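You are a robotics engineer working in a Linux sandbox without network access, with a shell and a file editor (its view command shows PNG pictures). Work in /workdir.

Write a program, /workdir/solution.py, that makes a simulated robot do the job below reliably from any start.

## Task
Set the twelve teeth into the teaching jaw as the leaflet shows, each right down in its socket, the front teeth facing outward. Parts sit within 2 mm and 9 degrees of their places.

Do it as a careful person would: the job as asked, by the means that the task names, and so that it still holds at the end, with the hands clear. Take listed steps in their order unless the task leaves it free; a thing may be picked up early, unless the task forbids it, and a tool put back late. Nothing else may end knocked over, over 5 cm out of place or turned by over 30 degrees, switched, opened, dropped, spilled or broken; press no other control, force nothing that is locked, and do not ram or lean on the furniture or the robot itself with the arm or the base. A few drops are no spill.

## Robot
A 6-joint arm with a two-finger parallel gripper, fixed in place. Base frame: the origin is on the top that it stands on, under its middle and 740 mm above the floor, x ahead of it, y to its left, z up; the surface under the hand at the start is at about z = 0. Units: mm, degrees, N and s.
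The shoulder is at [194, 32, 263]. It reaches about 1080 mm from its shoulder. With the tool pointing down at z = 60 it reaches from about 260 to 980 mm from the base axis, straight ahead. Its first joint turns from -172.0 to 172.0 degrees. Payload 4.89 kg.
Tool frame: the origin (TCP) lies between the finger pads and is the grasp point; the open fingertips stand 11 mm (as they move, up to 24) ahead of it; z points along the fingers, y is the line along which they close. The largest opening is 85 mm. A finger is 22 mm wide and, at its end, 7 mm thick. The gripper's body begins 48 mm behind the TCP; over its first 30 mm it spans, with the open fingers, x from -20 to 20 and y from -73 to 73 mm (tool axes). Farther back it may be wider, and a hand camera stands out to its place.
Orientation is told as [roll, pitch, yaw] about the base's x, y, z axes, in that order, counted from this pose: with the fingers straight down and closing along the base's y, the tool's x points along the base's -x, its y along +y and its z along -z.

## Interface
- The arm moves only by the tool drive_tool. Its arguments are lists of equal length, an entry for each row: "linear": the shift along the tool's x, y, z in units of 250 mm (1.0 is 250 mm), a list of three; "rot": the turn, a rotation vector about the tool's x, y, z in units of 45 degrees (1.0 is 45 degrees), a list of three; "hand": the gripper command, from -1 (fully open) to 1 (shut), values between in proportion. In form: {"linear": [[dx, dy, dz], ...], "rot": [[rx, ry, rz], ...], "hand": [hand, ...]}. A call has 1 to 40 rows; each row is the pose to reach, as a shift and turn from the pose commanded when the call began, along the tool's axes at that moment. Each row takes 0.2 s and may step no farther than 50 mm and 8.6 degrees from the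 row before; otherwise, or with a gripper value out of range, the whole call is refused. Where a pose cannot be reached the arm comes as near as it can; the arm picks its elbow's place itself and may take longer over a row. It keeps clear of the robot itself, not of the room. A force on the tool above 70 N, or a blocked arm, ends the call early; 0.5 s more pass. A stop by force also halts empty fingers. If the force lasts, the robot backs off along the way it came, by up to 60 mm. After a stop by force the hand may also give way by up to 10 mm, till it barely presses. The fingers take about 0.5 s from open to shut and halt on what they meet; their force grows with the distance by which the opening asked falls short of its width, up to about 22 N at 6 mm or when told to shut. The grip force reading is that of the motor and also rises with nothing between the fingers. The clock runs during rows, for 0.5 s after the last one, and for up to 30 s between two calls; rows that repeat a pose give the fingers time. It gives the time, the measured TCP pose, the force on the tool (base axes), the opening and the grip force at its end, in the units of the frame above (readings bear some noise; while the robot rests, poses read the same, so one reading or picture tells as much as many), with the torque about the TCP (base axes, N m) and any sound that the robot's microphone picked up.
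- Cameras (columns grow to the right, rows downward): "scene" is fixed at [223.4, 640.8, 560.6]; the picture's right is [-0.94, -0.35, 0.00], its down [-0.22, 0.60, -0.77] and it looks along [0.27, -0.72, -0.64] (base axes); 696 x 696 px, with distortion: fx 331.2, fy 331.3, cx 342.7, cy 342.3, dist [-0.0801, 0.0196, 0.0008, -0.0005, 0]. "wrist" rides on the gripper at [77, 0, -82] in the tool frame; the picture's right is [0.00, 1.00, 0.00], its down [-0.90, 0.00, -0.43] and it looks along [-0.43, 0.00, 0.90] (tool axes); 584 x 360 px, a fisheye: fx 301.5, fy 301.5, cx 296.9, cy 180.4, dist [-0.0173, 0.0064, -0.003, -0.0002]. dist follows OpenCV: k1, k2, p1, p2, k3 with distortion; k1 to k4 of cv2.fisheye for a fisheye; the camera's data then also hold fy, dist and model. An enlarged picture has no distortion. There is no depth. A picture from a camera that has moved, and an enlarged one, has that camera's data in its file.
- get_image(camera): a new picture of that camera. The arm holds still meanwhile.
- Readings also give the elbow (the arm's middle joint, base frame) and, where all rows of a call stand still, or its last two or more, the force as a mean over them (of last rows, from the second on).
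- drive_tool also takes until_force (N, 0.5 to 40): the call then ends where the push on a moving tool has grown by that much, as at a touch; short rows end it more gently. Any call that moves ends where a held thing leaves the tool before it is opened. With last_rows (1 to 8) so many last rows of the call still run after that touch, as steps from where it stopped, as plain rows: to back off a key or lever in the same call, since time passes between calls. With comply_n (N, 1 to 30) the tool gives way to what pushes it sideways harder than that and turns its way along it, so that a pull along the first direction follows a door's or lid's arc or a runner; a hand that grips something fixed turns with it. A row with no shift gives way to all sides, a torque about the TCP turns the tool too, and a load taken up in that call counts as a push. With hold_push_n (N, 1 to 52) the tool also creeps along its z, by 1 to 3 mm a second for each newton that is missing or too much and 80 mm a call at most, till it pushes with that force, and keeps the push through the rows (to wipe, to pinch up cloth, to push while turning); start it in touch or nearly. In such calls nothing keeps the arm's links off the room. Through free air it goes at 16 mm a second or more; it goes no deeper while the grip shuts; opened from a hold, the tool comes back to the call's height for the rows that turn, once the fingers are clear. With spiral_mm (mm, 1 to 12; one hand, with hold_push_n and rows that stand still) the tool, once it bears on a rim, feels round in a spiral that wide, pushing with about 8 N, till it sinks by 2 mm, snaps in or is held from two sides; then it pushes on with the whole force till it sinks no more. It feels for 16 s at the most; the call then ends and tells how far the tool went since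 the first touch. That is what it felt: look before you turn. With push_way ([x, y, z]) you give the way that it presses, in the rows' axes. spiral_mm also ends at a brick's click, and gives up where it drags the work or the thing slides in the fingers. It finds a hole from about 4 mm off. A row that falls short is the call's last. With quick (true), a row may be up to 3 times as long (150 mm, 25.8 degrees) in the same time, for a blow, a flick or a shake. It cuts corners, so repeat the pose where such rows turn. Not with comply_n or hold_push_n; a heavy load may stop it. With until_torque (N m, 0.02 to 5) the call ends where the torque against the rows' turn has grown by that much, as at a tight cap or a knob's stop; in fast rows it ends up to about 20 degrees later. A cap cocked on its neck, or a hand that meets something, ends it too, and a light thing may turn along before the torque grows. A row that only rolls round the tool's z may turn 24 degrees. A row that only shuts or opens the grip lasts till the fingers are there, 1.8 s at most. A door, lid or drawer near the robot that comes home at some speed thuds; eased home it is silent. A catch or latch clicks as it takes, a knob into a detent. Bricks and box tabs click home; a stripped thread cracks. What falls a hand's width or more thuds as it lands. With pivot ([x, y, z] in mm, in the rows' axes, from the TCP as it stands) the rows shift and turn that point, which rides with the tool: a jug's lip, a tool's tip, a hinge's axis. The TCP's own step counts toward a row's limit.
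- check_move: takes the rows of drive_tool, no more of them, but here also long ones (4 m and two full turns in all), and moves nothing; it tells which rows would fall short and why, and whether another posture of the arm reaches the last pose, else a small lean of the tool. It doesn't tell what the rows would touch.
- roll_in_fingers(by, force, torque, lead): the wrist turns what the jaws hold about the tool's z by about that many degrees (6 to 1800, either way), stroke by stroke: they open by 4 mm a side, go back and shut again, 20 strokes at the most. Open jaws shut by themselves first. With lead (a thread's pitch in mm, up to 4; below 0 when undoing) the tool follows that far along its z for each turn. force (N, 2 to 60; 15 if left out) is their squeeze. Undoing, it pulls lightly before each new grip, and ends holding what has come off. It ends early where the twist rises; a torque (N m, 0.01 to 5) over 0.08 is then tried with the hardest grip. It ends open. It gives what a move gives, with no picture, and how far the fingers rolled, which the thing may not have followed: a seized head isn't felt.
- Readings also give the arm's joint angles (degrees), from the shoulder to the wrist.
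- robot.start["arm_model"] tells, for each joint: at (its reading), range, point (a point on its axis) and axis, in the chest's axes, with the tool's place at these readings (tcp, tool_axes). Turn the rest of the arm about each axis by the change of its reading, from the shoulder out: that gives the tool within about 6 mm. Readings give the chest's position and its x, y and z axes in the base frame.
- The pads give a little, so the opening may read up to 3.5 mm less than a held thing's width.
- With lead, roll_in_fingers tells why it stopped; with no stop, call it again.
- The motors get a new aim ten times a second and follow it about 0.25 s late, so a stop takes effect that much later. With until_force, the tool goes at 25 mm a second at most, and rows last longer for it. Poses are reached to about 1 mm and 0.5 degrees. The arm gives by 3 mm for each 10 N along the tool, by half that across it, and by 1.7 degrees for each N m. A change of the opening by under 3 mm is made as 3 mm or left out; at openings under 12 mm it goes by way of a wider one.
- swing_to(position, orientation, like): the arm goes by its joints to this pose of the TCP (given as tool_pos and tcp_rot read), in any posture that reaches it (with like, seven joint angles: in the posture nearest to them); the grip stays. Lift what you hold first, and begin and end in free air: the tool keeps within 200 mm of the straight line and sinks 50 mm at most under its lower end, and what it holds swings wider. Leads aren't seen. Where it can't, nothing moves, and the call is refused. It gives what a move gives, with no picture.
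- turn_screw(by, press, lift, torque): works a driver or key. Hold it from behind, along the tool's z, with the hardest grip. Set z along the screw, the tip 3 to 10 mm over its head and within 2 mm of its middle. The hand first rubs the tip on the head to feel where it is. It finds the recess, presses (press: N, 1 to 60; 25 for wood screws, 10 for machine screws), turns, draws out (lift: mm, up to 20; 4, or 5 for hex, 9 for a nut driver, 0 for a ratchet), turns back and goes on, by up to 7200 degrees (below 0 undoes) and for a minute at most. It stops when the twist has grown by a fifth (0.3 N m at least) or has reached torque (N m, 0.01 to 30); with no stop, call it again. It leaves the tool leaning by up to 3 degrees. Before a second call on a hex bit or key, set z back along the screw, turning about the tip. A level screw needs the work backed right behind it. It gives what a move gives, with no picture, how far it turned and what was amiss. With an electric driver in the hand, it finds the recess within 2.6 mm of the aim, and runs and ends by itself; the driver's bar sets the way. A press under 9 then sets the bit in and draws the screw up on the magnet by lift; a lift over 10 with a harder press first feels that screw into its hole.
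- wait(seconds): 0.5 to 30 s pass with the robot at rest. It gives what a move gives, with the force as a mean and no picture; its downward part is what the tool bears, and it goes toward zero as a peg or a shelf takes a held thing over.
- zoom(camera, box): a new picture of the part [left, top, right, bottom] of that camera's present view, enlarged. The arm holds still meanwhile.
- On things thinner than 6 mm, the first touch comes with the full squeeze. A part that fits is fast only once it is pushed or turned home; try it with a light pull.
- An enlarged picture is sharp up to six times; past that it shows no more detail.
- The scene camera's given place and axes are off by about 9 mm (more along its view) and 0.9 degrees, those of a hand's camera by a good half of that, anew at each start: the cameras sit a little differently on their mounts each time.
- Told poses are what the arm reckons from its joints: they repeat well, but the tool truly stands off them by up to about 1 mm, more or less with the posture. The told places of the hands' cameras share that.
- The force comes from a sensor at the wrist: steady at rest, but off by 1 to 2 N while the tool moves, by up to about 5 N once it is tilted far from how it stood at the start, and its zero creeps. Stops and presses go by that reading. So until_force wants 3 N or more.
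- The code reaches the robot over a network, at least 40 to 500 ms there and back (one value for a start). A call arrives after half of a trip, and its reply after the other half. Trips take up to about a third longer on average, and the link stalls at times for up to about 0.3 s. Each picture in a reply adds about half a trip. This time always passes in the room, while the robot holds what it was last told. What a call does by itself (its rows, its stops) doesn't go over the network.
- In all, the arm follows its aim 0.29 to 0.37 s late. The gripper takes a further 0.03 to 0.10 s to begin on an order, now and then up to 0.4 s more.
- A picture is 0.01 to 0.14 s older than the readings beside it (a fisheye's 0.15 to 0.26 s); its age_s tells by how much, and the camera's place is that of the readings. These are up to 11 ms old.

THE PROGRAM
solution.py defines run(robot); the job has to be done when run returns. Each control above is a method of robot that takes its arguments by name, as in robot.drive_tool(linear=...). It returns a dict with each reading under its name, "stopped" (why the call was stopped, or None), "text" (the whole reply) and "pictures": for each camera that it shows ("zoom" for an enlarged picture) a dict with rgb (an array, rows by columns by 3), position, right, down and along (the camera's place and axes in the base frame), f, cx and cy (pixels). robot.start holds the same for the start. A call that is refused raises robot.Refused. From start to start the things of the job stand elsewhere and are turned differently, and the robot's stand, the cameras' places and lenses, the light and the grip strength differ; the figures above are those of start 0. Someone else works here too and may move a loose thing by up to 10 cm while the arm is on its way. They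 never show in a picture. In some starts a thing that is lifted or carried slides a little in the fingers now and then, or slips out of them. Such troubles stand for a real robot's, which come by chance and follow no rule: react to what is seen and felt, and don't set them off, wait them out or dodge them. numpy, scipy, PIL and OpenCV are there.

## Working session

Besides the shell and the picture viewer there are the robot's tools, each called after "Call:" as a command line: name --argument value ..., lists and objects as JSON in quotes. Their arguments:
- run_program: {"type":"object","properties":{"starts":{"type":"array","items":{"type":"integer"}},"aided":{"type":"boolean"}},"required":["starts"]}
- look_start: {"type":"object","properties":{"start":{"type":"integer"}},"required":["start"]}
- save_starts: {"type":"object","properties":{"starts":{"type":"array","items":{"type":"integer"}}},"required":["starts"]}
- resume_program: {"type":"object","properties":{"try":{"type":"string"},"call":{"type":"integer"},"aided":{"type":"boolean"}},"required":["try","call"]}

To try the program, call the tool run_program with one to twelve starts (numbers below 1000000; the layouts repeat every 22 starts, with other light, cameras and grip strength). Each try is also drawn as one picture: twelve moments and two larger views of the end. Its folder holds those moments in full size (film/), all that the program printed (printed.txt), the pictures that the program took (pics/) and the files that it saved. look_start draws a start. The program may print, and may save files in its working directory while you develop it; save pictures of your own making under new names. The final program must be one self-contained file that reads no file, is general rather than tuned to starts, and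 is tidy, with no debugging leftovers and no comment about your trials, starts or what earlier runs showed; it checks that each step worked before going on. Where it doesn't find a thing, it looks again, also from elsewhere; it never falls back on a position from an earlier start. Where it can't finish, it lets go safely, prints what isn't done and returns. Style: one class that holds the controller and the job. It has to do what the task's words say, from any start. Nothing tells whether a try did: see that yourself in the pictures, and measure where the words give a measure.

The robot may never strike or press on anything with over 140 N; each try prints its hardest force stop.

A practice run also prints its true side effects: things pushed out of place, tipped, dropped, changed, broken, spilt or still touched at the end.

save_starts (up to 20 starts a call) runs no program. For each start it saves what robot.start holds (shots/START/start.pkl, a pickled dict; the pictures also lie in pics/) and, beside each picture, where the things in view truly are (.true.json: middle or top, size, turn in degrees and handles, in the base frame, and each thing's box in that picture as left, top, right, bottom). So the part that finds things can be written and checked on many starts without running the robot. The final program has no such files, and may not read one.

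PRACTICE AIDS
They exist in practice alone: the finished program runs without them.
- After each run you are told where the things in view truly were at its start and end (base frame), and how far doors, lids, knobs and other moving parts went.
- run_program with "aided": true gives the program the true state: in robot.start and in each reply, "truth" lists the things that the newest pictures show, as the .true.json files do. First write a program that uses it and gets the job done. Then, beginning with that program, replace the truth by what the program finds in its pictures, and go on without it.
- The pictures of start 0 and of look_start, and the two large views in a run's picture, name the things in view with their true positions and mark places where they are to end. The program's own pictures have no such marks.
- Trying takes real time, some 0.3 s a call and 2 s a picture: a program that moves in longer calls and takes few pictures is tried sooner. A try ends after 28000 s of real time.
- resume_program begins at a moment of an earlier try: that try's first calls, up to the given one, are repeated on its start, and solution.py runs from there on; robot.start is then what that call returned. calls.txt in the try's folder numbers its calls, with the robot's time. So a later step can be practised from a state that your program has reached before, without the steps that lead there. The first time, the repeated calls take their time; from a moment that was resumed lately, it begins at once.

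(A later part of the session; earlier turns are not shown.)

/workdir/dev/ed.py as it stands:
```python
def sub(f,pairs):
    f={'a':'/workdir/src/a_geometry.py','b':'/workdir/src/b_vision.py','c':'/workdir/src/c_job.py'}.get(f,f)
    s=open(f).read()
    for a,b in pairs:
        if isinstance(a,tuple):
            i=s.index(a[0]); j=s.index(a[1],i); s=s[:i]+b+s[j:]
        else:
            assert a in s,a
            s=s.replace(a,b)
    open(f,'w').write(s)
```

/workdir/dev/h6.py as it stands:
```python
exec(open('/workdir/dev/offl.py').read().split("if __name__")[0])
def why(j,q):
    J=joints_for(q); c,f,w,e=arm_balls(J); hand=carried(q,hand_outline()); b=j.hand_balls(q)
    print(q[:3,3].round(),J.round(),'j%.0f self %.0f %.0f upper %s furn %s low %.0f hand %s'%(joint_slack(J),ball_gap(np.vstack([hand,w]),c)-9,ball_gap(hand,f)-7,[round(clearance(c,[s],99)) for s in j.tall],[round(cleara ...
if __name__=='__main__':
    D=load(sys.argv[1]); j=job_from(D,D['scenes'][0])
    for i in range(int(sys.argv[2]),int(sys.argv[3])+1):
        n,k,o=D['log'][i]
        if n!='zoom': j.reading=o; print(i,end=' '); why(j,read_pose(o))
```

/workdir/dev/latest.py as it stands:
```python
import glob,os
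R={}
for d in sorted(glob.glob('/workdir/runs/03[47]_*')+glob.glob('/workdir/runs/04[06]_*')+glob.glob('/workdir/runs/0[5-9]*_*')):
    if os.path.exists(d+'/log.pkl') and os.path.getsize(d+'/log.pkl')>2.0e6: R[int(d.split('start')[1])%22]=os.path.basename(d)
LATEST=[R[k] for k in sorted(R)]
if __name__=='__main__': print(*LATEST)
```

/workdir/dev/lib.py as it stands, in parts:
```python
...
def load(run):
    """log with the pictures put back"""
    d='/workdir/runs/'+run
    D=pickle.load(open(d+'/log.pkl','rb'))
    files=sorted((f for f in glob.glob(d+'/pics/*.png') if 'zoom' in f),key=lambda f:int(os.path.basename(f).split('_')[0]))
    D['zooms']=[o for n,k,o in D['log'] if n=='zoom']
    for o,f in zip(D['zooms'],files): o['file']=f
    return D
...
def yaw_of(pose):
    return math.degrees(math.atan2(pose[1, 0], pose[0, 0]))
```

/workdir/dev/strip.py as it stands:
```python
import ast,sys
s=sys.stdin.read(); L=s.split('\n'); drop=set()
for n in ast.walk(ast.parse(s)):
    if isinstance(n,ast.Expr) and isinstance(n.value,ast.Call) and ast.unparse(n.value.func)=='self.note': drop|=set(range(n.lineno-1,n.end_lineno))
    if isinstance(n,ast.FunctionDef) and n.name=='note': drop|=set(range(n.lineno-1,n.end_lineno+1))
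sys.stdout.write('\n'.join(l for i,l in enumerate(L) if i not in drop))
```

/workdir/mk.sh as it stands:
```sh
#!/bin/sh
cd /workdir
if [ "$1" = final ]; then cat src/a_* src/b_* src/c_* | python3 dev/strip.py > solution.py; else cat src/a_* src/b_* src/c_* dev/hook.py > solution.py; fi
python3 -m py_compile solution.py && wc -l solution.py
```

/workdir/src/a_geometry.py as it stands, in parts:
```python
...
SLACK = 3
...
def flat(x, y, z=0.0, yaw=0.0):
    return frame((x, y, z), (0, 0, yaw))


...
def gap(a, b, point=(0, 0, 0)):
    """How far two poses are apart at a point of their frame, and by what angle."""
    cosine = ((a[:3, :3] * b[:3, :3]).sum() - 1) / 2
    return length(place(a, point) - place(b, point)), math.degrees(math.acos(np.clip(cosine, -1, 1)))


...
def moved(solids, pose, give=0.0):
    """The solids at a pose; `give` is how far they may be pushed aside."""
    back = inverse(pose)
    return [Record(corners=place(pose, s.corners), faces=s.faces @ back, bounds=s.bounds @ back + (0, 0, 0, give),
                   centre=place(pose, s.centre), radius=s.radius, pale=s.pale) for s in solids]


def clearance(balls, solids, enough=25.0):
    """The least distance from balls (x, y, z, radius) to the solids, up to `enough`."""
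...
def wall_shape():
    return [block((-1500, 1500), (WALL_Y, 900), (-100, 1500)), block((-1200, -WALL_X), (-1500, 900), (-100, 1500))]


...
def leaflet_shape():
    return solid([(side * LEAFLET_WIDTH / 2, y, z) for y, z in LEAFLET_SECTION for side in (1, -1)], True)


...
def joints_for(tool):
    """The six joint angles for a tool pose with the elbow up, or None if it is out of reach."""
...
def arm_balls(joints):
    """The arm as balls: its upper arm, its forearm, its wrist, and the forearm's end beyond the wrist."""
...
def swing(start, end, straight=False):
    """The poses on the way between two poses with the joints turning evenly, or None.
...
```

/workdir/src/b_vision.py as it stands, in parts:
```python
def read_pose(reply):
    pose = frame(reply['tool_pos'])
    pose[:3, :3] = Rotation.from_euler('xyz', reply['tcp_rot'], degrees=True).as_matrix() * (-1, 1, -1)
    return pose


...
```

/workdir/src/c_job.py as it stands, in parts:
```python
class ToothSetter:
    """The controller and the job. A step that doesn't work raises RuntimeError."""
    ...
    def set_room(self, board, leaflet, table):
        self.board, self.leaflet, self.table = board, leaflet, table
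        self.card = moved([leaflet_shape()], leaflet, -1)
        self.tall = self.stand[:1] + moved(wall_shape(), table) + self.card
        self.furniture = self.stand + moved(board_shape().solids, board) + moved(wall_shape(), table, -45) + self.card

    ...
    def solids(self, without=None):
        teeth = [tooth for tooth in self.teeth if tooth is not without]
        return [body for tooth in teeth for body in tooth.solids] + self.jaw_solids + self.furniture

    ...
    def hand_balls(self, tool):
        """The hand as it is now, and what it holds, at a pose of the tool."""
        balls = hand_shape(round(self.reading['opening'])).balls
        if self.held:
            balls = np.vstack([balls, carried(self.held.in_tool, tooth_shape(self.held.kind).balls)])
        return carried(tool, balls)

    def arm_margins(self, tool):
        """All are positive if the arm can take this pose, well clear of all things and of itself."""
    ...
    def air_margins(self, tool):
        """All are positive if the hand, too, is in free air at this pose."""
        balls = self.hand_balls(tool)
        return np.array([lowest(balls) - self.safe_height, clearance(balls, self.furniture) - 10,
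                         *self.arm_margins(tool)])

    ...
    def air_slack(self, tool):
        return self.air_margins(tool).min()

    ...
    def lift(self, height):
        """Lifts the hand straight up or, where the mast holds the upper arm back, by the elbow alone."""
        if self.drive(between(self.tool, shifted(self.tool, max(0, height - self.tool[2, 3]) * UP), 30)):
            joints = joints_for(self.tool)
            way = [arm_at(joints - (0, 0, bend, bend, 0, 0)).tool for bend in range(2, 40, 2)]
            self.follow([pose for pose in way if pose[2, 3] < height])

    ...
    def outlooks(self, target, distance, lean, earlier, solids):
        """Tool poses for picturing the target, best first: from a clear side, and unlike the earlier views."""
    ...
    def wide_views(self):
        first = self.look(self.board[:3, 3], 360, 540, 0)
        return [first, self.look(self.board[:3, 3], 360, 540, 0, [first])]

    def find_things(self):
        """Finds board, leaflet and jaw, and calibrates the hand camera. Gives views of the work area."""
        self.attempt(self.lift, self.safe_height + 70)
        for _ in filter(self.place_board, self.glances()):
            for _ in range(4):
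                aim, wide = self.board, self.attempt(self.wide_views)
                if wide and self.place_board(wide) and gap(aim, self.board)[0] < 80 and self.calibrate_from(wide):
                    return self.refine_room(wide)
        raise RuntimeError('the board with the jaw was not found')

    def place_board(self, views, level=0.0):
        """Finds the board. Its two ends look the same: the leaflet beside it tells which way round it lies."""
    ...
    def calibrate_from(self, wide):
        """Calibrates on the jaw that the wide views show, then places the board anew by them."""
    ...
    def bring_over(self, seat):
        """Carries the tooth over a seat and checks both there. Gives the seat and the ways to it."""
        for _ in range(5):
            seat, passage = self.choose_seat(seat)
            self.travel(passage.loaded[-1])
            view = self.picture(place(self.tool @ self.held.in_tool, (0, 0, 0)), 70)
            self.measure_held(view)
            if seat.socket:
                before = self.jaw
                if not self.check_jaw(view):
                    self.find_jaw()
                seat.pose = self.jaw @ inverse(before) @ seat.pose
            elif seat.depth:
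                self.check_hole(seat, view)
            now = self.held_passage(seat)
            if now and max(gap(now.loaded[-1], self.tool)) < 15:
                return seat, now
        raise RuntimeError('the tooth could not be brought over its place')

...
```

Call:
run_program --starts '[502,508,511,512,513,514,515,516,517,518,519,520]' --aided true

```text
start 502: the program ran to its end; ended at 1422 s after 540 calls; force stops 0; side effects: none; picture: runs/051_start502/film.png
truly, at the start (base frame, mm): teaching jaw middle [143.0, 580.0, 43.0], turned 143.0 degrees; model incisor middle [-50.0, 502.0, 24.0], turned -11.0 degrees; model incisor middle [107.0, 269.0, 24.0], turned 2.0 degrees; model incisor middle [60.0, 450.0, 36.0], turned 93.0 degrees; model incisor middle [10.0, 193.0, 24.0], turned -85.0 degrees; model canine middle [113.0, 755.0, 9.0], turned 5.0 degrees; model canine middle [322.0, 574.0, 27.0], turned -62.0 degrees; model premolar middle [369.0, 720.0, 34.0], turned -60.0 degrees; model premolar middle [-150.0, 374.0, 8.0], turned -37.0 degrees; model premolar middle [284.0, 837.0, 34.0], turned -143.0 degrees; model premolar middle [95.0, 348.0, 34.0], turned -15.0 degrees; model molar middle [-49.0, 418.0, 34.0], turned 10.0 degrees; model molar middle [192.0, 862.0, 14.0], turned -32.0 degrees; leaflet middle [-137.0, 664.0, 133.0], turned 52.0 degrees
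truly, at the end (base frame, mm): teaching jaw middle [143.0, 580.0, 43.0], turned 143.0 degrees; model incisor middle [174.0, 638.0, 54.0], turned 157.0 degrees; model incisor middle [190.0, 626.0, 54.0], turned 131.0 degrees; model incisor middle [155.0, 640.0, 54.0], turned -173.0 degrees; model incisor middle [198.0, 608.0, 54.0], turned 100.0 degrees; model canine middle [198.0, 587.0, 57.0], turned 85.0 degrees; model canine middle [134.0, 635.0, 57.0], turned -158.0 degrees; model premolar middle [94.0, 612.0, 52.0], turned -146.0 degrees; model premolar middle [194.0, 564.0, 52.0], turned 77.0 degrees; model premolar middle [187.0, 542.0, 52.0], turned 72.0 degrees; model premolar middle [113.0, 625.0, 52.0], turned 29.0 degrees; model molar middle [69.0, 595.0, 52.0], turned -143.0 degrees; model molar middle [178.0, 514.0, 52.0], turned -111.0 degrees; tooth board middle [136.0, 538.0, 14.0], turned 54.0 degrees; leaflet middle [-137.0, 664.0, 133.0], turned 52.0 degrees
Trouble: the arm stopped on its way: stopped in row 9: the held thing left the tool; the commanded pose is now
cpu 145 seated 12

start 508: the program ran to its end; ended at 1034 s after 420 calls; force stops 0; side effects: none; picture: runs/051_start508/film.png
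truly, at the start (base frame, mm): teaching jaw middle [577.0, -262.0, 43.0], turned 165.0 degrees; model incisor middle [834.0, -385.0, 6.0], turned 44.0 degrees; model incisor middle [647.0, -102.0, 36.0], turned -1.0 degrees; model incisor middle [937.0, -136.0, 24.0], turned 113.0 degrees; model incisor middle [737.0, -82.0, 36.0], turned -3.0 degrees; model canine middle [242.0, -315.0, 27.0], turned 94.0 degrees; model canine middle [659.0, -63.0, 27.0], turned 90.0 degrees; model premolar middle [275.0, -370.0, 22.0], turned -166.0 degrees; model premolar middle [850.0, -97.0, 34.0], turned 130.0 degrees; model premolar middle [213.0, -265.0, 22.0], turned 53.0 degrees; model premolar middle [378.0, -307.0, 34.0], turned 33.0 degrees; model molar middle [801.0, -49.0, 22.0], turned 160.0 degrees; model molar middle [334.0, -110.0, 22.0], turned 90.0 degrees
truly, at the end (base frame, mm): teaching jaw middle [577.0, -262.0, 43.0], turned 165.0 degrees; model incisor middle [566.0, -203.0, 54.0], turned -151.0 degrees; model incisor middle [585.0, -198.0, 54.0], turned 179.0 degrees; model incisor middle [604.0, -203.0, 54.0], turned 152.0 degrees; model incisor middle [617.0, -217.0, 54.0], turned 122.0 degrees; model canine middle [549.0, -216.0, 57.0], turned -136.0 degrees; model canine middle [626.0, -236.0, 57.0], turned 107.0 degrees; model premolar middle [520.0, -251.0, 52.0], turned 56.0 degrees; model premolar middle [633.0, -282.0, 52.0], turned -86.0 degrees; model premolar middle [630.0, -258.0, 52.0], turned -80.0 degrees; model premolar middle [534.0, -233.0, 52.0], turned 51.0 degrees; model molar middle [503.0, -276.0, 52.0], turned 59.0 degrees; model molar middle [634.0, -311.0, 52.0], turned 91.0 degrees; tooth board middle [570.0, -208.0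, 14.0], turned -173.0 degrees; leaflet middle [606.0, -499.0, 133.0], turned -173.0 degrees
cpu 47 seated 12

start 511: the program ran to its end; ended at 1237 s after 448 calls; force stops 0; side effects: none; picture: runs/051_start511/film.png
truly, at the start (base frame, mm): teaching jaw middle [348.0, -449.0, 43.0], turned -80.0 degrees; model incisor middle [180.0, -315.0, 6.0], turned 157.0 degrees; model incisor middle [308.0, -57.0, 9.0], turned -51.0 degrees; model incisor middle [419.0, -300.0, 36.0], turned 78.0 degrees; model incisor middle [392.0, -93.0, 24.0], turned -108.0 degrees; model canine middle [491.0, -721.0, 39.0], turned 20.0 degrees; model canine middle [242.0, -565.0, 27.0], turned -58.0 degrees; model premolar middle [487.0, -790.0, 22.0], turned 23.0 degrees; model premolar middle [340.0, -120.0, 34.0], turned -140.0 degrees; model premolar middle [521.0, -654.0, 22.0], turned -45.0 degrees; model premolar middle [485.0, -478.0, 22.0], turned -48.0 degrees; model molar middle [449.0, -222.0, 22.0], turned -10.0 degrees; model molar middle [466.0, -625.0, 34.0], turned -53.0 degrees; tooth board middle [351.0, -448.0, 14.0], turned -80.0 degrees
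truly, at the end (base frame, mm): teaching jaw middle [348.0, -449.0, 43.0], turned -80.0 degrees; model incisor middle [299.0, -484.0, 54.0], turned -37.0 degrees; model incisor middle [290.0, -431.0, 54.0], turned -123.0 degrees; model incisor middle [287.0, -469.0, 54.0], turned -68.0 degrees; model incisor middle [284.0, -450.0, 54.0], turned -92.0 degrees; model canine middle [318.0, -494.0, 57.0], turned -22.0 degrees; model canine middle [305.0, -416.0, 57.0], turned -138.0 degrees; model premolar middle [343.0, -389.0, 52.0], turned 29.0 degrees; model premolar middle [322.0, -402.0, 52.0], turned 33.0 degrees; model premolar middle [339.0, -501.0, 52.0], turned 166.0 degrees; model premolar middle [363.0, -506.0, 52.0], turned 170.0 degrees; model molar middle [392.0, -510.0, 52.0], turned -6.0 degrees; model molar middle [369.0, -377.0, 52.0], turned 26.0 degrees; leaflet middle [632.0, -363.0, 133.0], turned -80.0 degrees; tooth board middle [351.0, -448.0, 14.0], turned -80.0 degrees
cpu 174 seated 12

start 512: the program ran to its end; ended at 1661 s after 619 calls; force stops 0; side effects: none; picture: runs/051_start512/film.png
truly, at the start (base frame, mm): teaching jaw middle [146.0, -569.0, 43.0], turned 2.0 degrees; model incisor middle [140.0, -361.0, 36.0], turned -156.0 degrees; model incisor middle [365.0, -543.0, 24.0], turned 7.0 degrees; model incisor middle [412.0, -255.0, 6.0], turned 121.0 degrees; model incisor middle [120.0, -323.0, 36.0], turned 162.0 degrees; model canine middle [378.0, -833.0, 39.0], turned -41.0 degrees; model canine middle [358.0, -495.0, 18.0], turned -178.0 degrees; model premolar middle [388.0, -354.0, 22.0], turned -13.0 degrees; model premolar middle [244.0, -222.0, 8.0], turned 28.0 degrees;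 model premolar middle [159.0, -712.0, 34.0], turned 71.0 degrees; model premolar middle [347.0, -745.0, 34.0], turned 71.0 degrees; model molar middle [374.0, -228.0, 14.0], turned -178.0 degrees; model molar middle [462.0, -653.0, 14.0], turned 66.0 degrees; tooth board middle [247.0, -568.0, 14.0], turned -85.0 degrees; leaflet middle [536.0, -412.0, 133.0], turned -83.0 degrees
truly, at the end (base frame, mm): teaching jaw middle [146.0, -569.0, 43.0], turned 2.0 degrees; model incisor middle [174.0, -624.0, 54.0], turned 46.0 degrees; model incisor middle [158.0, -633.0, 54.0], turned 16.0 degrees; model incisor middle [121.0, -625.0, 54.0], turned -41.0 degrees; model incisor middle [138.0, -634.0, 54.0], turned -11.0 degrees; model canine middle [187.0, -607.0, 57.0], turned 61.0 degrees; model canine middle [108.0, -609.0, 57.0], turned -57.0 degrees; model premolar middle [205.0, -563.0, 52.0], turned -108.0 degrees; model premolar middle [97.0, -589.0, 52.0], turned 116.0 degrees; model premolar middle [197.0, -586.0, 52.0], turned 68.0 degrees; model premolar middle [87.0, -567.0, 52.0], turned 112.0 degrees; model molar middle [77.0, -540.0, 52.0], turned -72.0 degrees; model molar middle [213.0, -535.0, 52.0], turned 76.0 degrees; tooth board middle [247.0, -568.0, 14.0], turned -85.0 degrees
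cpu 123 seated 12

start 513: the program ran to its end; ended at 1285 s after 461 calls; force stops 0; side effects: none; picture: runs/051_start513/film.png
truly, at the start (base frame, mm): teaching jaw middle [522.0, -238.0, 43.0], turned -18.0 degrees; model incisor middle [599.0, -389.0, 36.0], turned 177.0 degrees; model incisor middle [690.0, -161.0, 24.0], turned -128.0 degrees; model incisor middle [829.0, -242.0, 36.0], turned -152.0 degrees; model incisor middle [708.0, -243.0, 36.0], turned -86.0 degrees; model canine middle [156.0, -351.0, 27.0], turned 124.0 degrees; model canine middle [216.0, -390.0, 39.0], turned 124.0 degrees; model premolar middle [421.0, -420.0, 34.0], turned 42.0 degrees; model premolar middle [627.0, -468.0, 10.0], turned 93.0 degrees; model premolar middle [313.0, -189.0, 22.0], turned -42.0 degrees; model premolar middle [470.0, -393.0, 34.0], turned 29.0 degrees; model molar middle [876.0, -342.0, 13.0], turned 92.0 degrees; model molar middle [359.0, -423.0, 34.0], turned -168.0 degrees; leaflet middle [503.0, -578.0, 133.0], turned 178.0 degrees; tooth board middle [519.0, -324.0, 14.0], turned 177.0 degrees
truly, at the end (base frame, mm): teaching jaw middle [522.0, -238.0, 43.0], turned -18.0 degrees; model incisor middle [493.0, -295.0, 54.0], turned -31.0 degrees; model incisor middle [479.0, -282.0, 54.0], turned -61.0 degrees; model incisor middle [511.0, -302.0, 54.0], turned -4.0 degrees; model incisor middle [530.0, -298.0, 54.0], turned 25.0 degrees; model canine middle [472.0, -262.0, 57.0], turned -77.0 degrees; model canine middle [548.0, -286.0, 57.0], turned 40.0 degrees; model premolar middle [467.0, -215.0, 52.0], turned -89.0 degrees; model premolar middle [469.0, -238.0, 52.0], turned -85.0 degrees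; model premolar middle [564.0, -270.0, 52.0], turned -132.0 degrees; model premolar middle [579.0, -252.0, 52.0], turned -126.0 degrees; model molar middle [467.0, -186.0, 52.0], turned -92.0 degrees; model molar middle [596.0, -228.0, 52.0], turned -125.0 degrees; tooth board middle [519.0, -324.0, 14.0], turned 177.0 degrees
cpu 115 seated 12

start 514: the program ran to its end; ended at 1211 s after 453 calls; force stops 0; side effects: none; picture: runs/051_start514/film.png
truly, at the start (base frame, mm): teaching jaw middle [494.0, 94.0, 43.0], turned -19.0 degrees; model incisor middle [200.0, 106.0, 36.0], turned 97.0 degrees; model incisor middle [603.0, 264.0, 24.0], turned 56.0 degrees; model incisor middle [237.0, 310.0, 36.0], turned 36.0 degrees; model incisor middle [330.0, 52.0, 24.0], turned -98.0 degrees; model canine middle [750.0, 220.0, 27.0], turned -123.0 degrees; model canine middle [886.0, 160.0, 27.0], turned 22.0 degrees; model premolar middle [658.0, 257.0, 8.0], turned -24.0 degrees; model premolar middle [318.0, 288.0, 34.0], turned -4.0 degrees; model premolar middle [705.0, 25.0, 34.0], turned -81.0 degrees; model premolar middle [768.0, -35.0, 22.0], turned -16.0 degrees; model molar middle [256.0, 103.0, 34.0], turned -99.0 degrees; model molar middle [859.0, 116.0, 22.0], turned 28.0 degrees; leaflet middle [500.0, 427.0, 133.0], turned -15.0 degrees
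truly, at the end (base frame, mm): teaching jaw middle [494.0, 94.0, 43.0], turned -19.0 degrees; model incisor middle [501.0, 33.0, 54.0], turned 24.0 degrees; model incisor middle [464.0, 37.0, 54.0], turned -32.0 degrees; model incisor middle [482.0, 31.0, 54.0], turned -4.0 degrees; model incisor middle [451.0, 52.0, 54.0], turned -62.0 degrees; model canine middle [444.0, 71.0, 57.0], turned -77.0 degrees; model canine middle [519.0, 45.0, 57.0], turned 39.0 degrees; model premolar middle [441.0, 94.0, 52.0], turned 93.0 degrees; model premolar middle [440.0, 118.0, 52.0], turned 90.0 degrees; model premolar middle [535.0, 61.0, 52.0], turned -133.0 degrees; model premolar middle [550.0, 79.0, 52.0], turned -128.0 degrees; model molar middle [568.0, 102.0, 52.0], turned -125.0 degrees; model molar middle [441.0, 147.0, 52.0], turned 87.0 degrees; tooth board middle [509.0, 147.0, 14.0], turned -11.0 degrees; leaflet middle [500.0, 427.0, 133.0], turned -15.0 degrees
cpu 361 seated 12

start 515: the program ran to its end; ended at 1019 s after 421 calls; force stops 0; side effects: none; picture: runs/051_start515/film.png
truly, at the start (base frame, mm): teaching jaw middle [501.0, -205.0, 43.0], turned -43.0 degrees; model incisor middle [458.0, -38.0, 36.0], turned -112.0 degrees; model incisor middle [552.0, -24.0, 24.0], turned 145.0 degrees; model incisor middle [330.0, 126.0, 24.0], turned -130.0 degrees; model incisor middle [352.0, -228.0, 24.0], turned 53.0 degrees; model canine middle [538.0, -377.0, 39.0], turned -139.0 degrees; model canine middle [872.0, -299.0, 11.0], turned -134.0 degrees; model premolar middle [672.0, -249.0, 35.0], turned -102.0 degrees; model premolar middle [375.0, 21.0, 35.0], turned 96.0 degrees; model premolar middle [667.0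, -468.0, 35.0], turned 154.0 degrees; model premolar middle [808.0, -424.0, 23.0], turned -72.0 degrees; model molar middle [270.0, -96.0, 34.0], turned -116.0 degrees; model molar middle [733.0, -371.0, 34.0], turned -43.0 degrees; tooth board middle [503.0, -203.0, 14.0], turned -43.0 degrees; leaflet middle [645.0, 78.0, 133.0], turned -48.0 degrees
truly, at the end (base frame, mm): teaching jaw middle [501.0, -205.0, 43.0], turned -43.0 degrees; model incisor middle [444.0, -227.0, 54.0], turned -86.0 degrees; model incisor middle [483.0, -263.0, 54.0], turned 1.0 degrees; model incisor middle [464.0, -259.0, 54.0], turned -29.0 degrees; model incisor middle [450.0, -245.0, 54.0], turned -58.0 degrees; model canine middle [504.0, -260.0, 57.0], turned 15.0 degrees; model canine middle [446.0, -206.0, 57.0], turned -101.0 degrees; model premolar middle [452.0, -184.0, 53.0], turned -109.0 degrees; model premolar middle [461.0, -162.0, 53.0], turned 66.0 degrees; model premolar middle [546.0, -242.0, 53.0], turned 27.0 degrees; model premolar middle [526.0, -252.0, 53.0], turned 23.0 degrees; model molar middle [474.0, -135.0, 52.0], turned 63.0 degrees; model molar middle [572.0, -228.0, 52.0], turned -149.0 degrees; tooth board middle [503.0, -203.0, 14.0], turned -43.0 degrees
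cpu 52 seated 12

start 516: the program ran to its end; ended at 1173 s after 454 calls; force stops 0; side effects: none; picture: runs/051_start516/film.png
truly, at the start (base frame, mm): teaching jaw middle [556.0, -110.0, 43.0], turned 8.0 degrees; model incisor middle [366.0, -261.0, 24.0], turned 167.0 degrees; model incisor middle [607.0, 62.0, 24.0], turned 143.0 degrees; model incisor middle [317.0, -233.0, 36.0], turned 162.0 degrees; model incisor middle [316.0, -20.0, 24.0], turned 173.0 degrees; model canine middle [652.0, 42.0, 9.0], turned 6.0 degrees; model canine middle [783.0, -109.0, 39.0], turned 8.0 degrees; model premolar middle [824.0, -206.0, 8.0], turned 75.0 degrees; model premolar middle [249.0, -233.0, 34.0], turned -30.0 degrees; model premolar middle [661.0, 80.0, 23.0], turned 110.0 degrees; model premolar middle [823.0, 30.0, 34.0], turned 122.0 degrees; model molar middle [366.0, 22.0, 13.0], turned 37.0 degrees; model molar middle [911.0, 70.0, 22.0], turned 122.0 degrees; tooth board middle [555.0, -107.0, 14.0], turned 8.0 degrees
truly, at the end (base frame, mm): teaching jaw middle [556.0, -110.0, 43.0], turned 8.0 degrees; model incisor middle [590.0, -161.0, 54.0], turned 52.0 degrees; model incisor middle [538.0, -168.0, 54.0], turned -34.0 degrees; model incisor middle [556.0, -175.0, 54.0], turned -4.0 degrees; model incisor middle [575.0, -172.0, 54.0], turned 21.0 degrees; model canine middle [522.0, -153.0, 57.0], turned -50.0 degrees; model canine middle [601.0, -142.0, 57.0], turned 67.0 degrees; model premolar middle [608.0, -120.0, 52.0], turned -105.0 degrees; model premolar middle [497.0, -114.0, 52.0], turned -62.0 degrees; model premolar middle [509.0, -135.0, 52.0], turned 122.0 degrees; model premolar middle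 [613.0, -97.0, 52.0], turned 79.0 degrees; model molar middle [484.0, -88.0, 52.0], turned 114.0 degrees; model molar middle [618.0, -68.0, 52.0], turned -97.0 degrees; tooth board middle [555.0, -107.0, 14.0], turned 8.0 degrees; leaflet middle [633.0, 228.0, 133.0], turned 13.0 degrees
cpu 108 seated 12

start 517: the program ran to its end; ended at 1208 s after 441 calls; force stops 0; side effects: none; picture: runs/051_start517/film.png
truly, at the start (base frame, mm): teaching jaw middle [584.0, -9.0, 43.0], turned -72.0 degrees; model incisor middle [665.0, 236.0, 24.0], turned -15.0 degrees; model incisor middle [827.0, 32.0, 24.0], turned 64.0 degrees; model incisor middle [906.0, 201.0, 24.0], turned 122.0 degrees; model incisor middle [887.0, 80.0, 24.0], turned 129.0 degrees; model canine middle [359.0, 8.0, 39.0], turned -69.0 degrees; model canine middle [570.0, 227.0, 9.0], turned 11.0 degrees; model premolar middle [459.0, 111.0, 22.0], turned 38.0 degrees; model premolar middle [786.0, 260.0, 34.0], turned -116.0 degrees; model premolar middle [367.0, -230.0, 22.0], turned 156.0 degrees; model premolar middle [333.0, -28.0, 34.0], turned 13.0 degrees; model molar middle [772.0, 308.0, 22.0], turned -68.0 degrees; model molar middle [308.0, -204.0, 13.0], turned 94.0 degrees; tooth board middle [603.0, 46.0, 14.0], turned -149.0 degrees; leaflet middle [753.0, -200.0, 133.0], turned -147.0 degrees
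truly, at the end (base frame, mm): teaching jaw middle [584.0, -9.0, 43.0], turned -72.0 degrees; model incisor middle [524.0, -1.0, 54.0], turned -115.0 degrees; model incisor middle [541.0, -51.0, 54.0], turned -29.0 degrees; model incisor middle [526.0, -38.0, 54.0], turned -58.0 degrees; model incisor middle [520.0, -19.0, 54.0], turned -84.0 degrees; model canine middle [561.0, -58.0, 57.0], turned -14.0 degrees; model canine middle [536.0, 17.0, 57.0], turned -131.0 degrees; model premolar middle [584.0, -62.0, 52.0], turned 174.0 degrees; model premolar middle [570.0, 48.0, 52.0], turned 38.0 degrees; model premolar middle [607.0, -63.0, 52.0], turned -1.0 degrees; model premolar middle [552.0, 33.0, 52.0], turned -138.0 degrees; model molar middle [636.0, -63.0, 52.0], turned -178.0 degrees; model molar middle [594.0, 65.0, 52.0], turned -146.0 degrees; tooth board middle [603.0, 46.0, 14.0], turned -149.0 degrees; leaflet middle [753.0, -200.0, 133.0], turned -147.0 degrees
cpu 51 seated 12

start 518: the program ran to its end; ended at 35 s after 8 calls; force stops 0; side effects: none; picture: runs/051_start518/film.png
truly, at the start (base frame, mm): teaching jaw middle [275.0, 541.0, 43.0], turned 85.0 degrees; model incisor middle [335.0, 221.0, 36.0], turned -174.0 degrees; model incisor middle [127.0, 284.0, 24.0], turned 86.0 degrees; model incisor middle [351.0, 256.0, 36.0], turned -18.0 degrees; model incisor middle [167.0, 399.0, 36.0], turned 60.0 degrees; model canine middle [163.0, 739.0, 13.0], turned 63.0 degrees; model canine middle [104.0, 591.0, 27.0], turned -171.0 degrees; model premolar middle [176.0, 843.0, 23.0], turned -11.0 degrees; model premolar middle [94.0, 231.0, 10.0], turned -89.0 degrees; model premolar middle [378.0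, 838.0, 35.0], turned -106.0 degrees; model premolar middle [108.0, 681.0, 23.0], turned -3.0 degrees; model molar middle [377.0, 295.0, 22.0], turned -177.0 degrees; model molar middle [369.0, 779.0, 34.0], turned 169.0 degrees; leaflet middle [-39.0, 526.0, 133.0], turned 87.0 degrees
truly, at the end (base frame, mm): teaching jaw middle [275.0, 541.0, 43.0], turned 85.0 degrees; model incisor middle [335.0, 221.0, 36.0], turned -174.0 degrees; model incisor middle [127.0, 284.0, 24.0], turned 86.0 degrees; model incisor middle [351.0, 256.0, 36.0], turned -18.0 degrees; model incisor middle [167.0, 399.0, 36.0], turned 60.0 degrees; model canine middle [163.0, 739.0, 13.0], turned 63.0 degrees; model canine middle [104.0, 591.0, 27.0], turned -171.0 degrees; model premolar middle [176.0, 843.0, 23.0], turned -11.0 degrees; model premolar middle [94.0, 231.0, 10.0], turned -89.0 degrees; model premolar middle [378.0, 838.0, 35.0], turned -106.0 degrees; model premolar middle [108.0, 681.0, 23.0], turned -3.0 degrees; model molar middle [377.0, 295.0, 22.0], turned -177.0 degrees; model molar middle [369.0, 779.0, 34.0], turned 169.0 degrees; leaflet middle [-39.0, 526.0, 133.0], turned 87.0 degrees
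Trouble: the hand camera cannot be brought into place.
Trouble: the hand camera cannot be brought into place.
Trouble: the hand camera cannot be brought into place.
Trouble: the hand camera cannot be brought into place.
Trouble: the hand camera cannot be brought into place.
Trouble: the hand camera cannot be brought into place.
Trouble: the hand camera cannot be brought into place.
Trouble: the hand camera cannot be brought into place.
Trouble: the board with the jaw was not found.
Not done, not right in their sockets: molar, molar, premolar, premolar, premolar, premolar, canine, canine, in
cpu 406 seated 0

start 519: the program ran to its end; ended at 1300 s after 463 calls; force stops 0; side effects: none; picture: runs/051_start519/film.png
truly, at the start (base frame, mm): teaching jaw middle [524.0, -269.0, 43.0], turned 177.0 degrees; model incisor middle [725.0, -416.0, 9.0], turned -39.0 degrees; model incisor middle [694.0, -366.0, 36.0], turned -21.0 degrees; model incisor middle [887.0, -242.0, 24.0], turned -67.0 degrees; model incisor middle [670.0, -149.0, 24.0], turned -72.0 degrees; model canine middle [167.0, -342.0, 27.0], turned -141.0 degrees; model canine middle [242.0, -361.0, 39.0], turned 89.0 degrees; model premolar middle [550.0, -394.0, 22.0], turned -104.0 degrees; model premolar middle [812.0, -197.0, 34.0], turned 142.0 degrees; model premolar middle [180.0, -241.0, 14.0], turned -175.0 degrees; model premolar middle [142.0, -296.0, 22.0], turned 101.0 degrees; model molar middle [883.0, -306.0, 22.0], turned 83.0 degrees; model molar middle [339.0, -388.0, 22.0], turned -163.0 degrees; tooth board middle [524.0, -272.0, 14.0], turned 177.0 degrees; leaflet middle [519.0, -540.0, 133.0], turned 174.0 degrees
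truly, at the end (base frame, mm): teaching jaw middle [524.0, -269.0, 43.0], turned 177.0 degrees; model incisor middle [554.0, -216.0, 54.0], turned 134.0 degrees; model incisor middle [501.0, -212.0, 54.0], turned -140.0 degrees; model incisor middle [538.0, -206.0, 54.0], turned 165.0 degrees; model incisor middle [518.0, -205.0, 54.0], turned -169.0 degrees; model canine middle [566.0, -233.0, 57.0], turned 118.0 degrees; model canine middle [487.0, -229.0, 57.0], turned -125.0 degrees; model premolar middle [465.0, -270.0, 52.0], turned 67.0 degrees; model premolar middle [582.0, -277.0, 52.0], turned 106.0 degrees; model premolar middle [575.0, -255.0, 52.0], turned 110.0 degrees; model premolar middle [475.0, -249.0, 52.0], turned 63.0 degrees; model molar middle [455.0, -298.0, 52.0], turned -110.0 degrees; model molar middle [589.0, -305.0, 52.0], turned -77.0 degrees; tooth board middle [524.0, -272.0, 14.0], turned 177.0 degrees; leaflet middle [519.0, -540.0, 133.0], turned 174.0 degrees
cpu 126 seated 12

start 520: the program ran to its end; ended at 1251 s after 438 calls; force stops 0; side effects: none; picture: runs/051_start520/film.png
truly, at the start (base frame, mm): teaching jaw middle [470.0, -355.0, 43.0], turned -166.0 degrees; model incisor middle [844.0, -293.0, 24.0], turned -84.0 degrees; model incisor middle [810.0, -431.0, 24.0], turned 56.0 degrees; model incisor middle [778.0, -241.0, 24.0], turned -115.0 degrees; model incisor middle [696.0, -255.0, 36.0], turned 111.0 degrees; model canine middle [250.0, -151.0, 27.0], turned -23.0 degrees; model canine middle [115.0, -357.0, 27.0], turned -5.0 degrees; model premolar middle [302.0, -328.0, 34.0], turned 171.0 degrees; model premolar middle [596.0, -205.0, 22.0], turned -56.0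 degrees; model premolar middle [402.0, -186.0, 22.0], turned -103.0 degrees; model premolar middle [177.0, -377.0, 34.0], turned 71.0 degrees; model molar middle [741.0, -557.0, 22.0], turned -172.0 degrees; model molar middle [119.0, -281.0, 22.0], turned 121.0 degrees; leaflet middle [397.0, -607.0, 133.0], turned 172.0 degrees; tooth board middle [473.0, -319.0, 14.0], turned 171.0 degrees
truly, at the end (base frame, mm): teaching jaw middle [470.0, -355.0, 43.0], turned -166.0 degrees; model incisor middle [464.0, -290.0, 54.0], turned 180.0 degrees; model incisor middle [431.0, -308.0, 54.0], turned -122.0 degrees; model incisor middle [445.0, -295.0, 54.0], turned -151.0 degrees; model incisor middle [483.0, -295.0, 54.0], turned 152.0 degrees; model canine middle [499.0, -308.0, 57.0], turned 136.0 degrees; model canine middle [422.0, -328.0, 57.0], turned -107.0 degrees; model premolar middle [515.0, -325.0, 52.0], turned -52.0 degrees; model premolar middle [417.0, -350.0, 52.0], turned 81.0 degrees; model premolar middle [528.0, -344.0, 52.0], turned 124.0 degrees; model premolar middle [414.0, -373.0, 52.0], turned -95.0 degrees; model molar middle [544.0, -369.0, 52.0], turned 121.0 degrees; model molar middle [413.0, -403.0, 52.0], turned 88.0 degrees; leaflet middle [397.0, -607.0, 133.0], turned 172.0 degrees; tooth board middle [473.0, -319.0, 14.0], turned 171.0 degrees
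cpu 135 seated 12
```

```bash
cd /workdir; python3 dev/sum.py 051 | grep -v "hand camera cannot" | cut -c1-170; cat > /tmp/d.py <<'E'
exec(open('/workdir/dev/h6.py').read().split("if __name__=='")[0])
D=load('051_start518'); S=D['state']; j=ToothSetter(Record(start=D['log'][0][2])); j.set_room(S['board'],S['leaflet'],S['table'])
R=load('046_start408')['state']
for k in('board','leaflet','table'): print(k,S[k][:3,3],yaw_of(S[k]),R[k][:3,3],yaw_of(R[k]))
for n,k,o in D['log']:
    if n!='zoom': why(j,read_pose(o))
j.tool=S['tool']; print(j.air_margins(j.tool))
tools=[t for t in j.outlooks(j.board[:3,3],540,0,(),j.solids()) if j.air_slack(t)>SLACK]; print(len(tools))
for t in tools[:2]:
    why(j,t)
    for p in swing(j.tool,t,True)[:12]: print('   ',p[:3,3].round(),j.air_margins(p).round())
E
python3 /tmp/d.py
```

```text
== 051_start502 calls 541 found 14 plans mT74 m12 m44 pT92 p10 p10 p10 pT244 p64 c16 cT121 ch78 c16 i34 ih63 i21 i22 i23
   222 PRINT Trouble: the arm stopped on its way: stopped in row 9: the held thing left the tool; the commanded pose is now the measured one.
   300 nudge (-167.70 441.79 32.18) (-191.44 421.86 32.18) 45.00
   ! 1 w 1: the arm would meet the robot's body; short by 16.0 mm and 0.0 degrees)
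   own: 12 seated, worst 0.7 mm 1.2 deg; truth worst 1.5 mm tilt 0 yaw 1 jaw z 50.4
== 051_start508 calls 421 found 12 plans m12 m21 p10 p10 p10 p16 c19 c16 ih122 i20 i21 i22 i23
   176 jaw 0.55 157.00 (-0.12 -0.37 0.00) -0.21
   own: 12 seated, worst 0.7 mm 3.7 deg; truth worst 1.0 mm tilt 3 yaw 1 jaw z 50.2
== 051_start511 calls 449 found 12 plans m12 m12 p10 p10 p10 p15 c16 c16 i20 iT98 iT207 i21 i23 ih128 i24
   own: 12 seated, worst 0.8 mm 1.2 deg; truth worst 1.2 mm tilt 0 yaw 1 jaw z 49.9
== 051_start512 calls 620 found 18 plans mT74 m59 m44 p10 p10 p10 pT137 p54 c16 ch61 c16 i20 i39 i22 iT242 ih94 i23
   266 nudge (247.04 -225.07 29.10) (257.46 -165.99 29.10) 15.00
   286 nudge (233.55 -237.53 40.78) (260.36 -215.03 40.78) 15.00
   307 nudge (271.97 -233.86 39.11) (254.47 -203.55 39.11) 45.00
   486 nudge (400.30 -226.83 33.41) (394.22 -261.30 33.41) 30.00
   508 nudge (401.84 -295.22 27.51) (396.45 -264.69 27.51) 45.00
   530 nudge (418.47 -189.09 24.65) (391.66 -211.58 24.65) 45.00
   own: 12 seated, worst 0.7 mm 1.8 deg; truth worst 1.2 mm tilt 0 yaw 1 jaw z 50.8
== 051_start513 calls 462 found 12 plans mT118 m12 mH73 m12 p10 p10 p11 pT146 pH78 p10 c16 c16 i20 i21 i22 i24
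   163 check 0.74 (0.75 0.73) (-0.18 -0.53 1.25) (0.59 -0.64 1.77)
   296 check 0.89 (0.93 0.86) (-1.25 0.25 0.84) (-1.99 -0.26 -3.73)
   own: 12 seated, worst 0.6 mm 1.8 deg; truth worst 1.4 mm tilt 0 yaw 1 jaw z 50.0
== 051_start514 calls 454 found 12 plans m45 m12 p10 p10 pT108 p10 p54 c16 c16 i20 ih82 i21 ih61 i23 i23
   own: 12 seated, worst 0.8 mm 2.5 deg; truth worst 0.9 mm tilt 0 yaw 2 jaw z 50.1
== 051_start515 calls 422 found 12 plans mH59 m12 m12 p10 p11 p10 p10 ch109 c16 c16 i29 i21 i21 i22
   295 check 0.91 (0.88 0.94) (0.88 -0.89 0.71) (0.07 -0.16 0.88)
   own: 12 seated, worst 0.6 mm 2.1 deg; truth worst 1.1 mm tilt 0 yaw 2 jaw z 50.5
== 051_start516 calls 455 found 12 plans mT126 m12 mH73 m12 p10 p18 p52 p10 ch88 c16 c16 i50 i21 i22 i23
   172 check 0.70 (0.71 0.70) (0.82 -0.91 0.31) (0.92 1.27 -0.40)
   320 hole 0.90 74.00 (-0.79 -1.39 0.00)
   own: 12 seated, worst 0.6 mm 1.4 deg; truth worst 0.9 mm tilt 0 yaw 1 jaw z 49.8
== 051_start517 calls 442 found 12 plans m12 mh117 m12 p10 p10 p21 p10 ch87 c24 c16 i20 i22 i23 i24
   188 held 0.54 0.54 103.00 (0.05 0.08 0.12) (0.15 0.06 -0.15)
   own: 12 seated, worst 0.5 mm 1.8 deg; truth worst 1.1 mm tilt 0 yaw 1 jaw z 49.9
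== 051_start518 calls 9 found 0 plans 
   8 PRINT Trouble: the board with the jaw was not found.
   8 PRINT Not done, not right in their sockets: molar, molar, premolar, premolar, premolar, premolar, canine, canine, incisor, incisor, incisor,
== 051_start519 calls 464 found 12 plans m12 m12 p10 p10 p16 pT108 p51 c16 c16 i20 iT201 i21 i23 ih144 i24
   370 check 0.89 (0.92 0.87) (1.39 -0.27 0.02) (0.25 0.04 -0.18)
   own: 12 seated, worst 0.7 mm 3.4 deg; truth worst 1.3 mm tilt 0 yaw 1 jaw z 50.2
== 051_start520 calls 439 found 12 plans mT180 m23 mH75 m12 p10 p10 p10 p10 c16 c48 i20 i21 i23 i24
   172 held 0.54 0.54 106.00 (-0.11 0.07 -0.34) (0.20 -0.37 0.02)
   own: 12 seated, worst 0.7 mm 1.7 deg; truth worst 0.9 mm tilt 0 yaw 2 jaw z 49.8
board [262.7  533.33   0.  ] 85.0 [271.95 541.08   0.18] 84.82165217553772
leaflet [ 54.32 469.25   0.  ] 86.0 [ 56.01 519.24   0.18] 86.77907937517776
table [262.7  533.33   0.  ] 85.0 [217.71 535.73   0.18] 86.84317936968758
[-91. 465. 368.] [ 92.  -2. 103. 102.  90.  92.] j53 self 238 96 upper [11, 5, 99, 99] furn [36, 99, 99, 99, 99, 99, 99, -24, 99, 99] low 47 hand [99, 99, 99, 99, 99, 99, 99, -87, 99, 86]
[-91. 465. 380.] [ 92.  -2. 102. 100.  90.  92.] j54 self 238 96 upper [9, 5, 99, 99] furn [34, 99, 99, 99, 99, 99, 99, -25, 99, 99] low 59 hand [99, 99, 99, 99, 99, 99, 99, -87, 99, 98]
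[ 58.71 -96.91  54.2  237.93  95.84  -0.18 -39.73]
72
[268. 499. 433.] [ 43.  -6. 105. 113.  69. 126.] j46 self 239 118 upper [99, 13, 99, 75] furn [67, 99, 99, 99, 99, 99, 99, 11, 99, 99] low 109 hand [99, 99, 99, 99, 99, 99, 99, 99, 99, 99]
    [-73. 467. 382.] [ 61. -77.  53. 238.  97.  -1.  10.]
    [-55. 468. 385.] [ 63. -57.  53. 238.  98.  -2.  10.]
    [-37. 470. 388.] [ 65. -38.  52. 238.  99.  -4.  10.]
    [-19. 472. 390.] [ 67.  15.  51. 238. 101.  -6.  10.]
    [ -1. 473. 393.] [ 69.  15.  51. 238. 102.  -8.  10.]
    [ 17. 475. 396.] [ 71.  15.  50. 238. 103. -10.  10.]
    [ 35. 477. 399.] [ 73.  15.  50. 238. 104. -12.  10.]
    [ 53. 479. 401.] [ 76.  15.  50. 238. 105. -14.  10.]
    [ 71. 480. 404.] [ 78.  15.  49. 238. 107. -15.  10.]
    [ 89. 482. 407.] [ 81.  15.  49. 238. 108. -16.  10.]
    [107. 484. 409.] [ 83.  15.  49. 238. 109. -17.  10.]
    [124. 486. 412.] [ 86.  15.  49. 238. 110. -17.  10.]
[295. 521. 433.] [42. 11. 80. 78. 68. 60.] j54 self 238 119 upper [99, 67, 99, 73] furn [99, 99, 99, 99, 99, 99, 99, 99, 99, 99] low 109 hand [99, 99, 99, 99, 99, 99, 99, 99, 99, 99]
    [-53. 471. 385.] [ 63. -55.  55. 238.  98.  -3.  10.]
    [-14. 476. 390.] [ 67.  15.  56. 238. 101.  -5.  10.]
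    [ 25. 482. 396.] [ 71.  15.  57. 238. 103.  -4.  10.]
    [ 63. 487. 401.] [ 76.  15.  59. 238. 105.   0.  10.]
    [102. 493. 407.] [ 81.  15.  60. 238. 108.   8.  10.]
    [140. 499. 412.] [ 86.  15.  62. 238. 110.  19.  10.]
    [179. 504. 417.] [ 91.  15.  61. 238. 112.  20.  10.]
    [218. 510. 423.] [ 97.  15.  58. 238. 114.  20.  10.]
    [256. 516. 428.] [103.  15.  56. 238. 117.  20.  10.]
    [295. 521. 433.] [109.  15.  54. 238. 119.  20.  10.]
```

View /workdir/runs/051_start518/pics/000_scene.png

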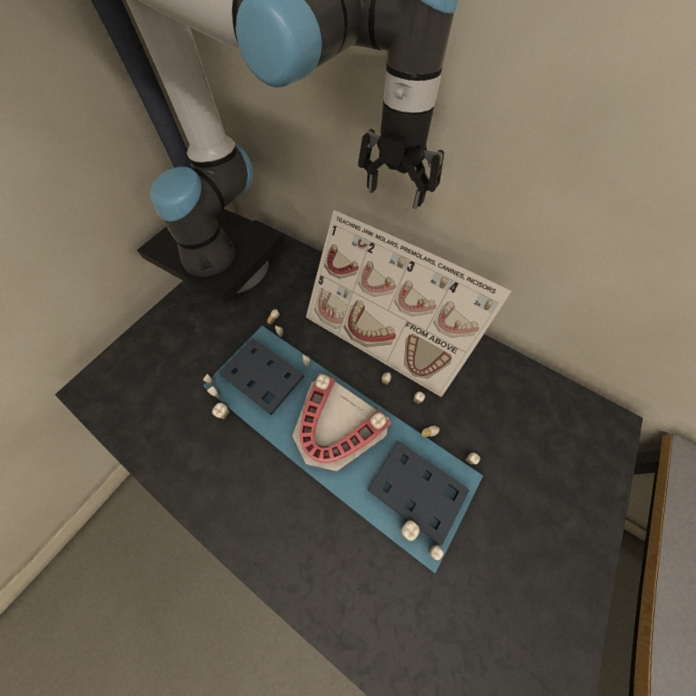

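```bash
cd /workdir && python3 - <<'E'
exec(open('dev/ed.py').read())
sub('c',[("""                if wide and self.place_board(wide) and gap(aim, self.board)[0] < 80 and self.calibrate_from(wide):
""","""                if not wide:
                    # The walls are only guessed so far, and may stand farther off.
                    self.set_room(self.board, self.leaflet, self.table @ flat(-12, 12))
                elif self.place_board(wide) and gap(aim, self.board)[0] < 80 and self.calibrate_from(wide):
"""),("""            for _ in range(4):
                aim""","""            for _ in range(5):
                aim""")])
E
cat > dev/startup.py <<'E'
exec(open('/workdir/dev/h6.py').read().split("if __name__=='")[0])
from latest import LATEST
Ds={int(r.split('start')[1])%22:pickle.load(open('/workdir/runs/%s/log.pkl'%r,'rb')) for r in LATEST[int(sys.argv[1])%2::2]}
rng=np.random.default_rng(int(sys.argv[1])); n=0
for lay,D in Ds.items():
    st=D['state']; b=st['board'][:3,3]; W=moved(wall_shape(),st['table']); Lf=moved([leaflet_shape()],st['leaflet']); k=0; worst=[99,99,99]
    while k<25:
        r=rng.uniform(435,660); a=np.arctan2(b[1],b[0])+np.radians(rng.choice([-1,1])*rng.uniform(0,60)); z=rng.uniform(255,372)
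        s=dict(D['log'][0][2]); j=ToothSetter(Record(start=s)); j.tool=j.tool.copy(); j.tool[:3,3]=(r*np.cos(a),r*np.sin(a),z); t0=j.tool
        allb=lambda t:np.vstack([*arm_balls(joints_for(t)),j.hand_balls(t)])
        w0=clearance(allb(t0),W+Lf,200); m0=j.arm_margins(t0).min()
        if w0<-10 or m0<-45 or (w0>120 and m0>0 and rng.random()<.9): continue
        ways=[]; k+=1
        def drive(w):
            ways.append(w)
            if w: j.tool=w[-1]
        j.drive=drive; j.picture=lambda *a: Record(camera=j.tool@j.mount)
        j.lift(380); t1=j.tool; e=flat(*rng.normal(0,12,2),0,rng.normal(0,1))
        j.set_room(st['board']@e,st['leaflet']@e@flat(rng.normal(0,25),0),st['board']@e); m=j.air_margins(j.tool)
        t=time.time(); n+=1
        for tr in range(5):
            try: j.wide_views(); break
            except RuntimeError as x: j.set_room(j.board,j.leaflet,j.table@flat(-12,12))
        B=[allb(p) for w in ways for p in w]
        c=[min(clearance(x,S,99) for x in B) for S in (W,Lf,j.stand[:1])]; c0=[clearance(allb(t0),S,99) for S in (W,Lf,j.stand[:1])]
        if tr or any(x<min(0,y-2) for x,y in zip(c,c0)): print(lay,'tries',tr,t0[:3,3].round(),m.round(),'true',np.round(c0),np.round(c),'%.0fs'%(time.time()-t))
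print(n)
E
export OMP_NUM_THREADS=1 OPENBLAS_NUM_THREADS=1; (timeout 550 python3 -u dev/startup.py 1 > /tmp/o1.txt 2>&1 & timeout 550 python3 -u dev/startup.py 2 > /tmp/o2.txt 2>&1; wait); cat /tmp/o1.txt /tmp/o2.txt | cut -c1-150 | tail -50
```

```text
5 tries 0 [450. -91. 262.] [ 59.  15.  43. 238.  88.   1.  10.] true [25. 99. 99.] [-2. 99. 60.] 0s
5 tries 0 [455.  43. 332.] [ 59.  15.  43. 238.  96.   0.  10.] true [ 1. 99. 87.] [-3. 99. 66.] 0s
275
10 tries 0 [ 424. -171.  329.] [ 59.  15.  43. 238.  85. -47. -63.] true [-7. 99. 99.] [-16.  99.  99.] 0s
10 tries 0 [484. -79. 296.] [ 59.  15.  47. 238.  90. -59. -70.] true [ 5. 99. 99.] [-10.  99.  99.] 0s
10 tries 2 [417. 237. 263.] [ 59. -83.  46. 238.  96. -12. -54.] true [ 3. 11. 80.] [-3. 23. 54.] 74s
10 tries 3 [405. 248. 301.] [  59. -106.   46.  238.   96.  -20.  -77.] true [ 1. 23. 64.] [-2. 47. 49.] 112s
10 tries 0 [497. -70. 263.] [ 59.  15.  48. 238.  91. -20.  10.] true [20. 99. 99.] [-4. 99. 99.] 0s
10 tries 2 [404. 251. 295.] [ 59. -99.  46. 238.  96.  -4. -69.] true [-3. 17. 66.] [-7. 43. 49.] 82s
12 tries 0 [264. 391. 293.] [ 59.  15.  48. 238.  96.   1.  10.] true [15. 79. 73.] [-1. 78. 47.] 0s
12 tries 0 [330. 319. 284.] [ 59.  15.  45. 238.  96.   2.  10.] true [20. 63. 54.] [-3. 62. 29.] 0s
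18 tries 0 [-106.  423.  259.] [ 59.  15.  50. 238.  96. -37. -23.] true [90. 99.  8.] [ 57.  99. -32.] 0s
18 tries 0 [-198.  415.  277.] [ 59.  15.  54. 238.  96. -37. -15.] true [83. 89. -4.] [ 63.  99. -32.] 0s
18 tries 0 [-188.  401.  271.] [ 59.  15.  52. 238.  96. -52. -28.] true [ 76.  99. -12.] [ 53.  99. -47.] 0s
18 tries 0 [-234.  419.  278.] [ 59.  15.  57. 238.  96. -24.  -2.] true [ 89.  61. -14.] [ 71.  72. -19.] 0s
18 tries 0 [-110.  450.  357.] [ 59.  15.  53. 238.  96. -11.   4.] true [82. 99. -2.] [78. 99. -6.] 0s
18 tries 0 [-232.  385.  266.] [ 59.  15.  53. 238.  96. -55. -27.] true [ 74.  82. -17.] [ 53.  94. -50.] 0s
18 tries 0 [-121.  446.  328.] [ 59.  15.  53. 238.  96. -15.   1.] true [85. 99.  2.] [ 75.  99. -10.] 0s
18 tries 0 [-190.  431.  310.] [ 59.  15.  55. 238.  96. -23.  -3.] true [84. 99. -1.] [ 72.  99. -18.] 0s
275
```

```bash
cd /workdir && ./mk.sh
```

```text
1941 solution.py
```

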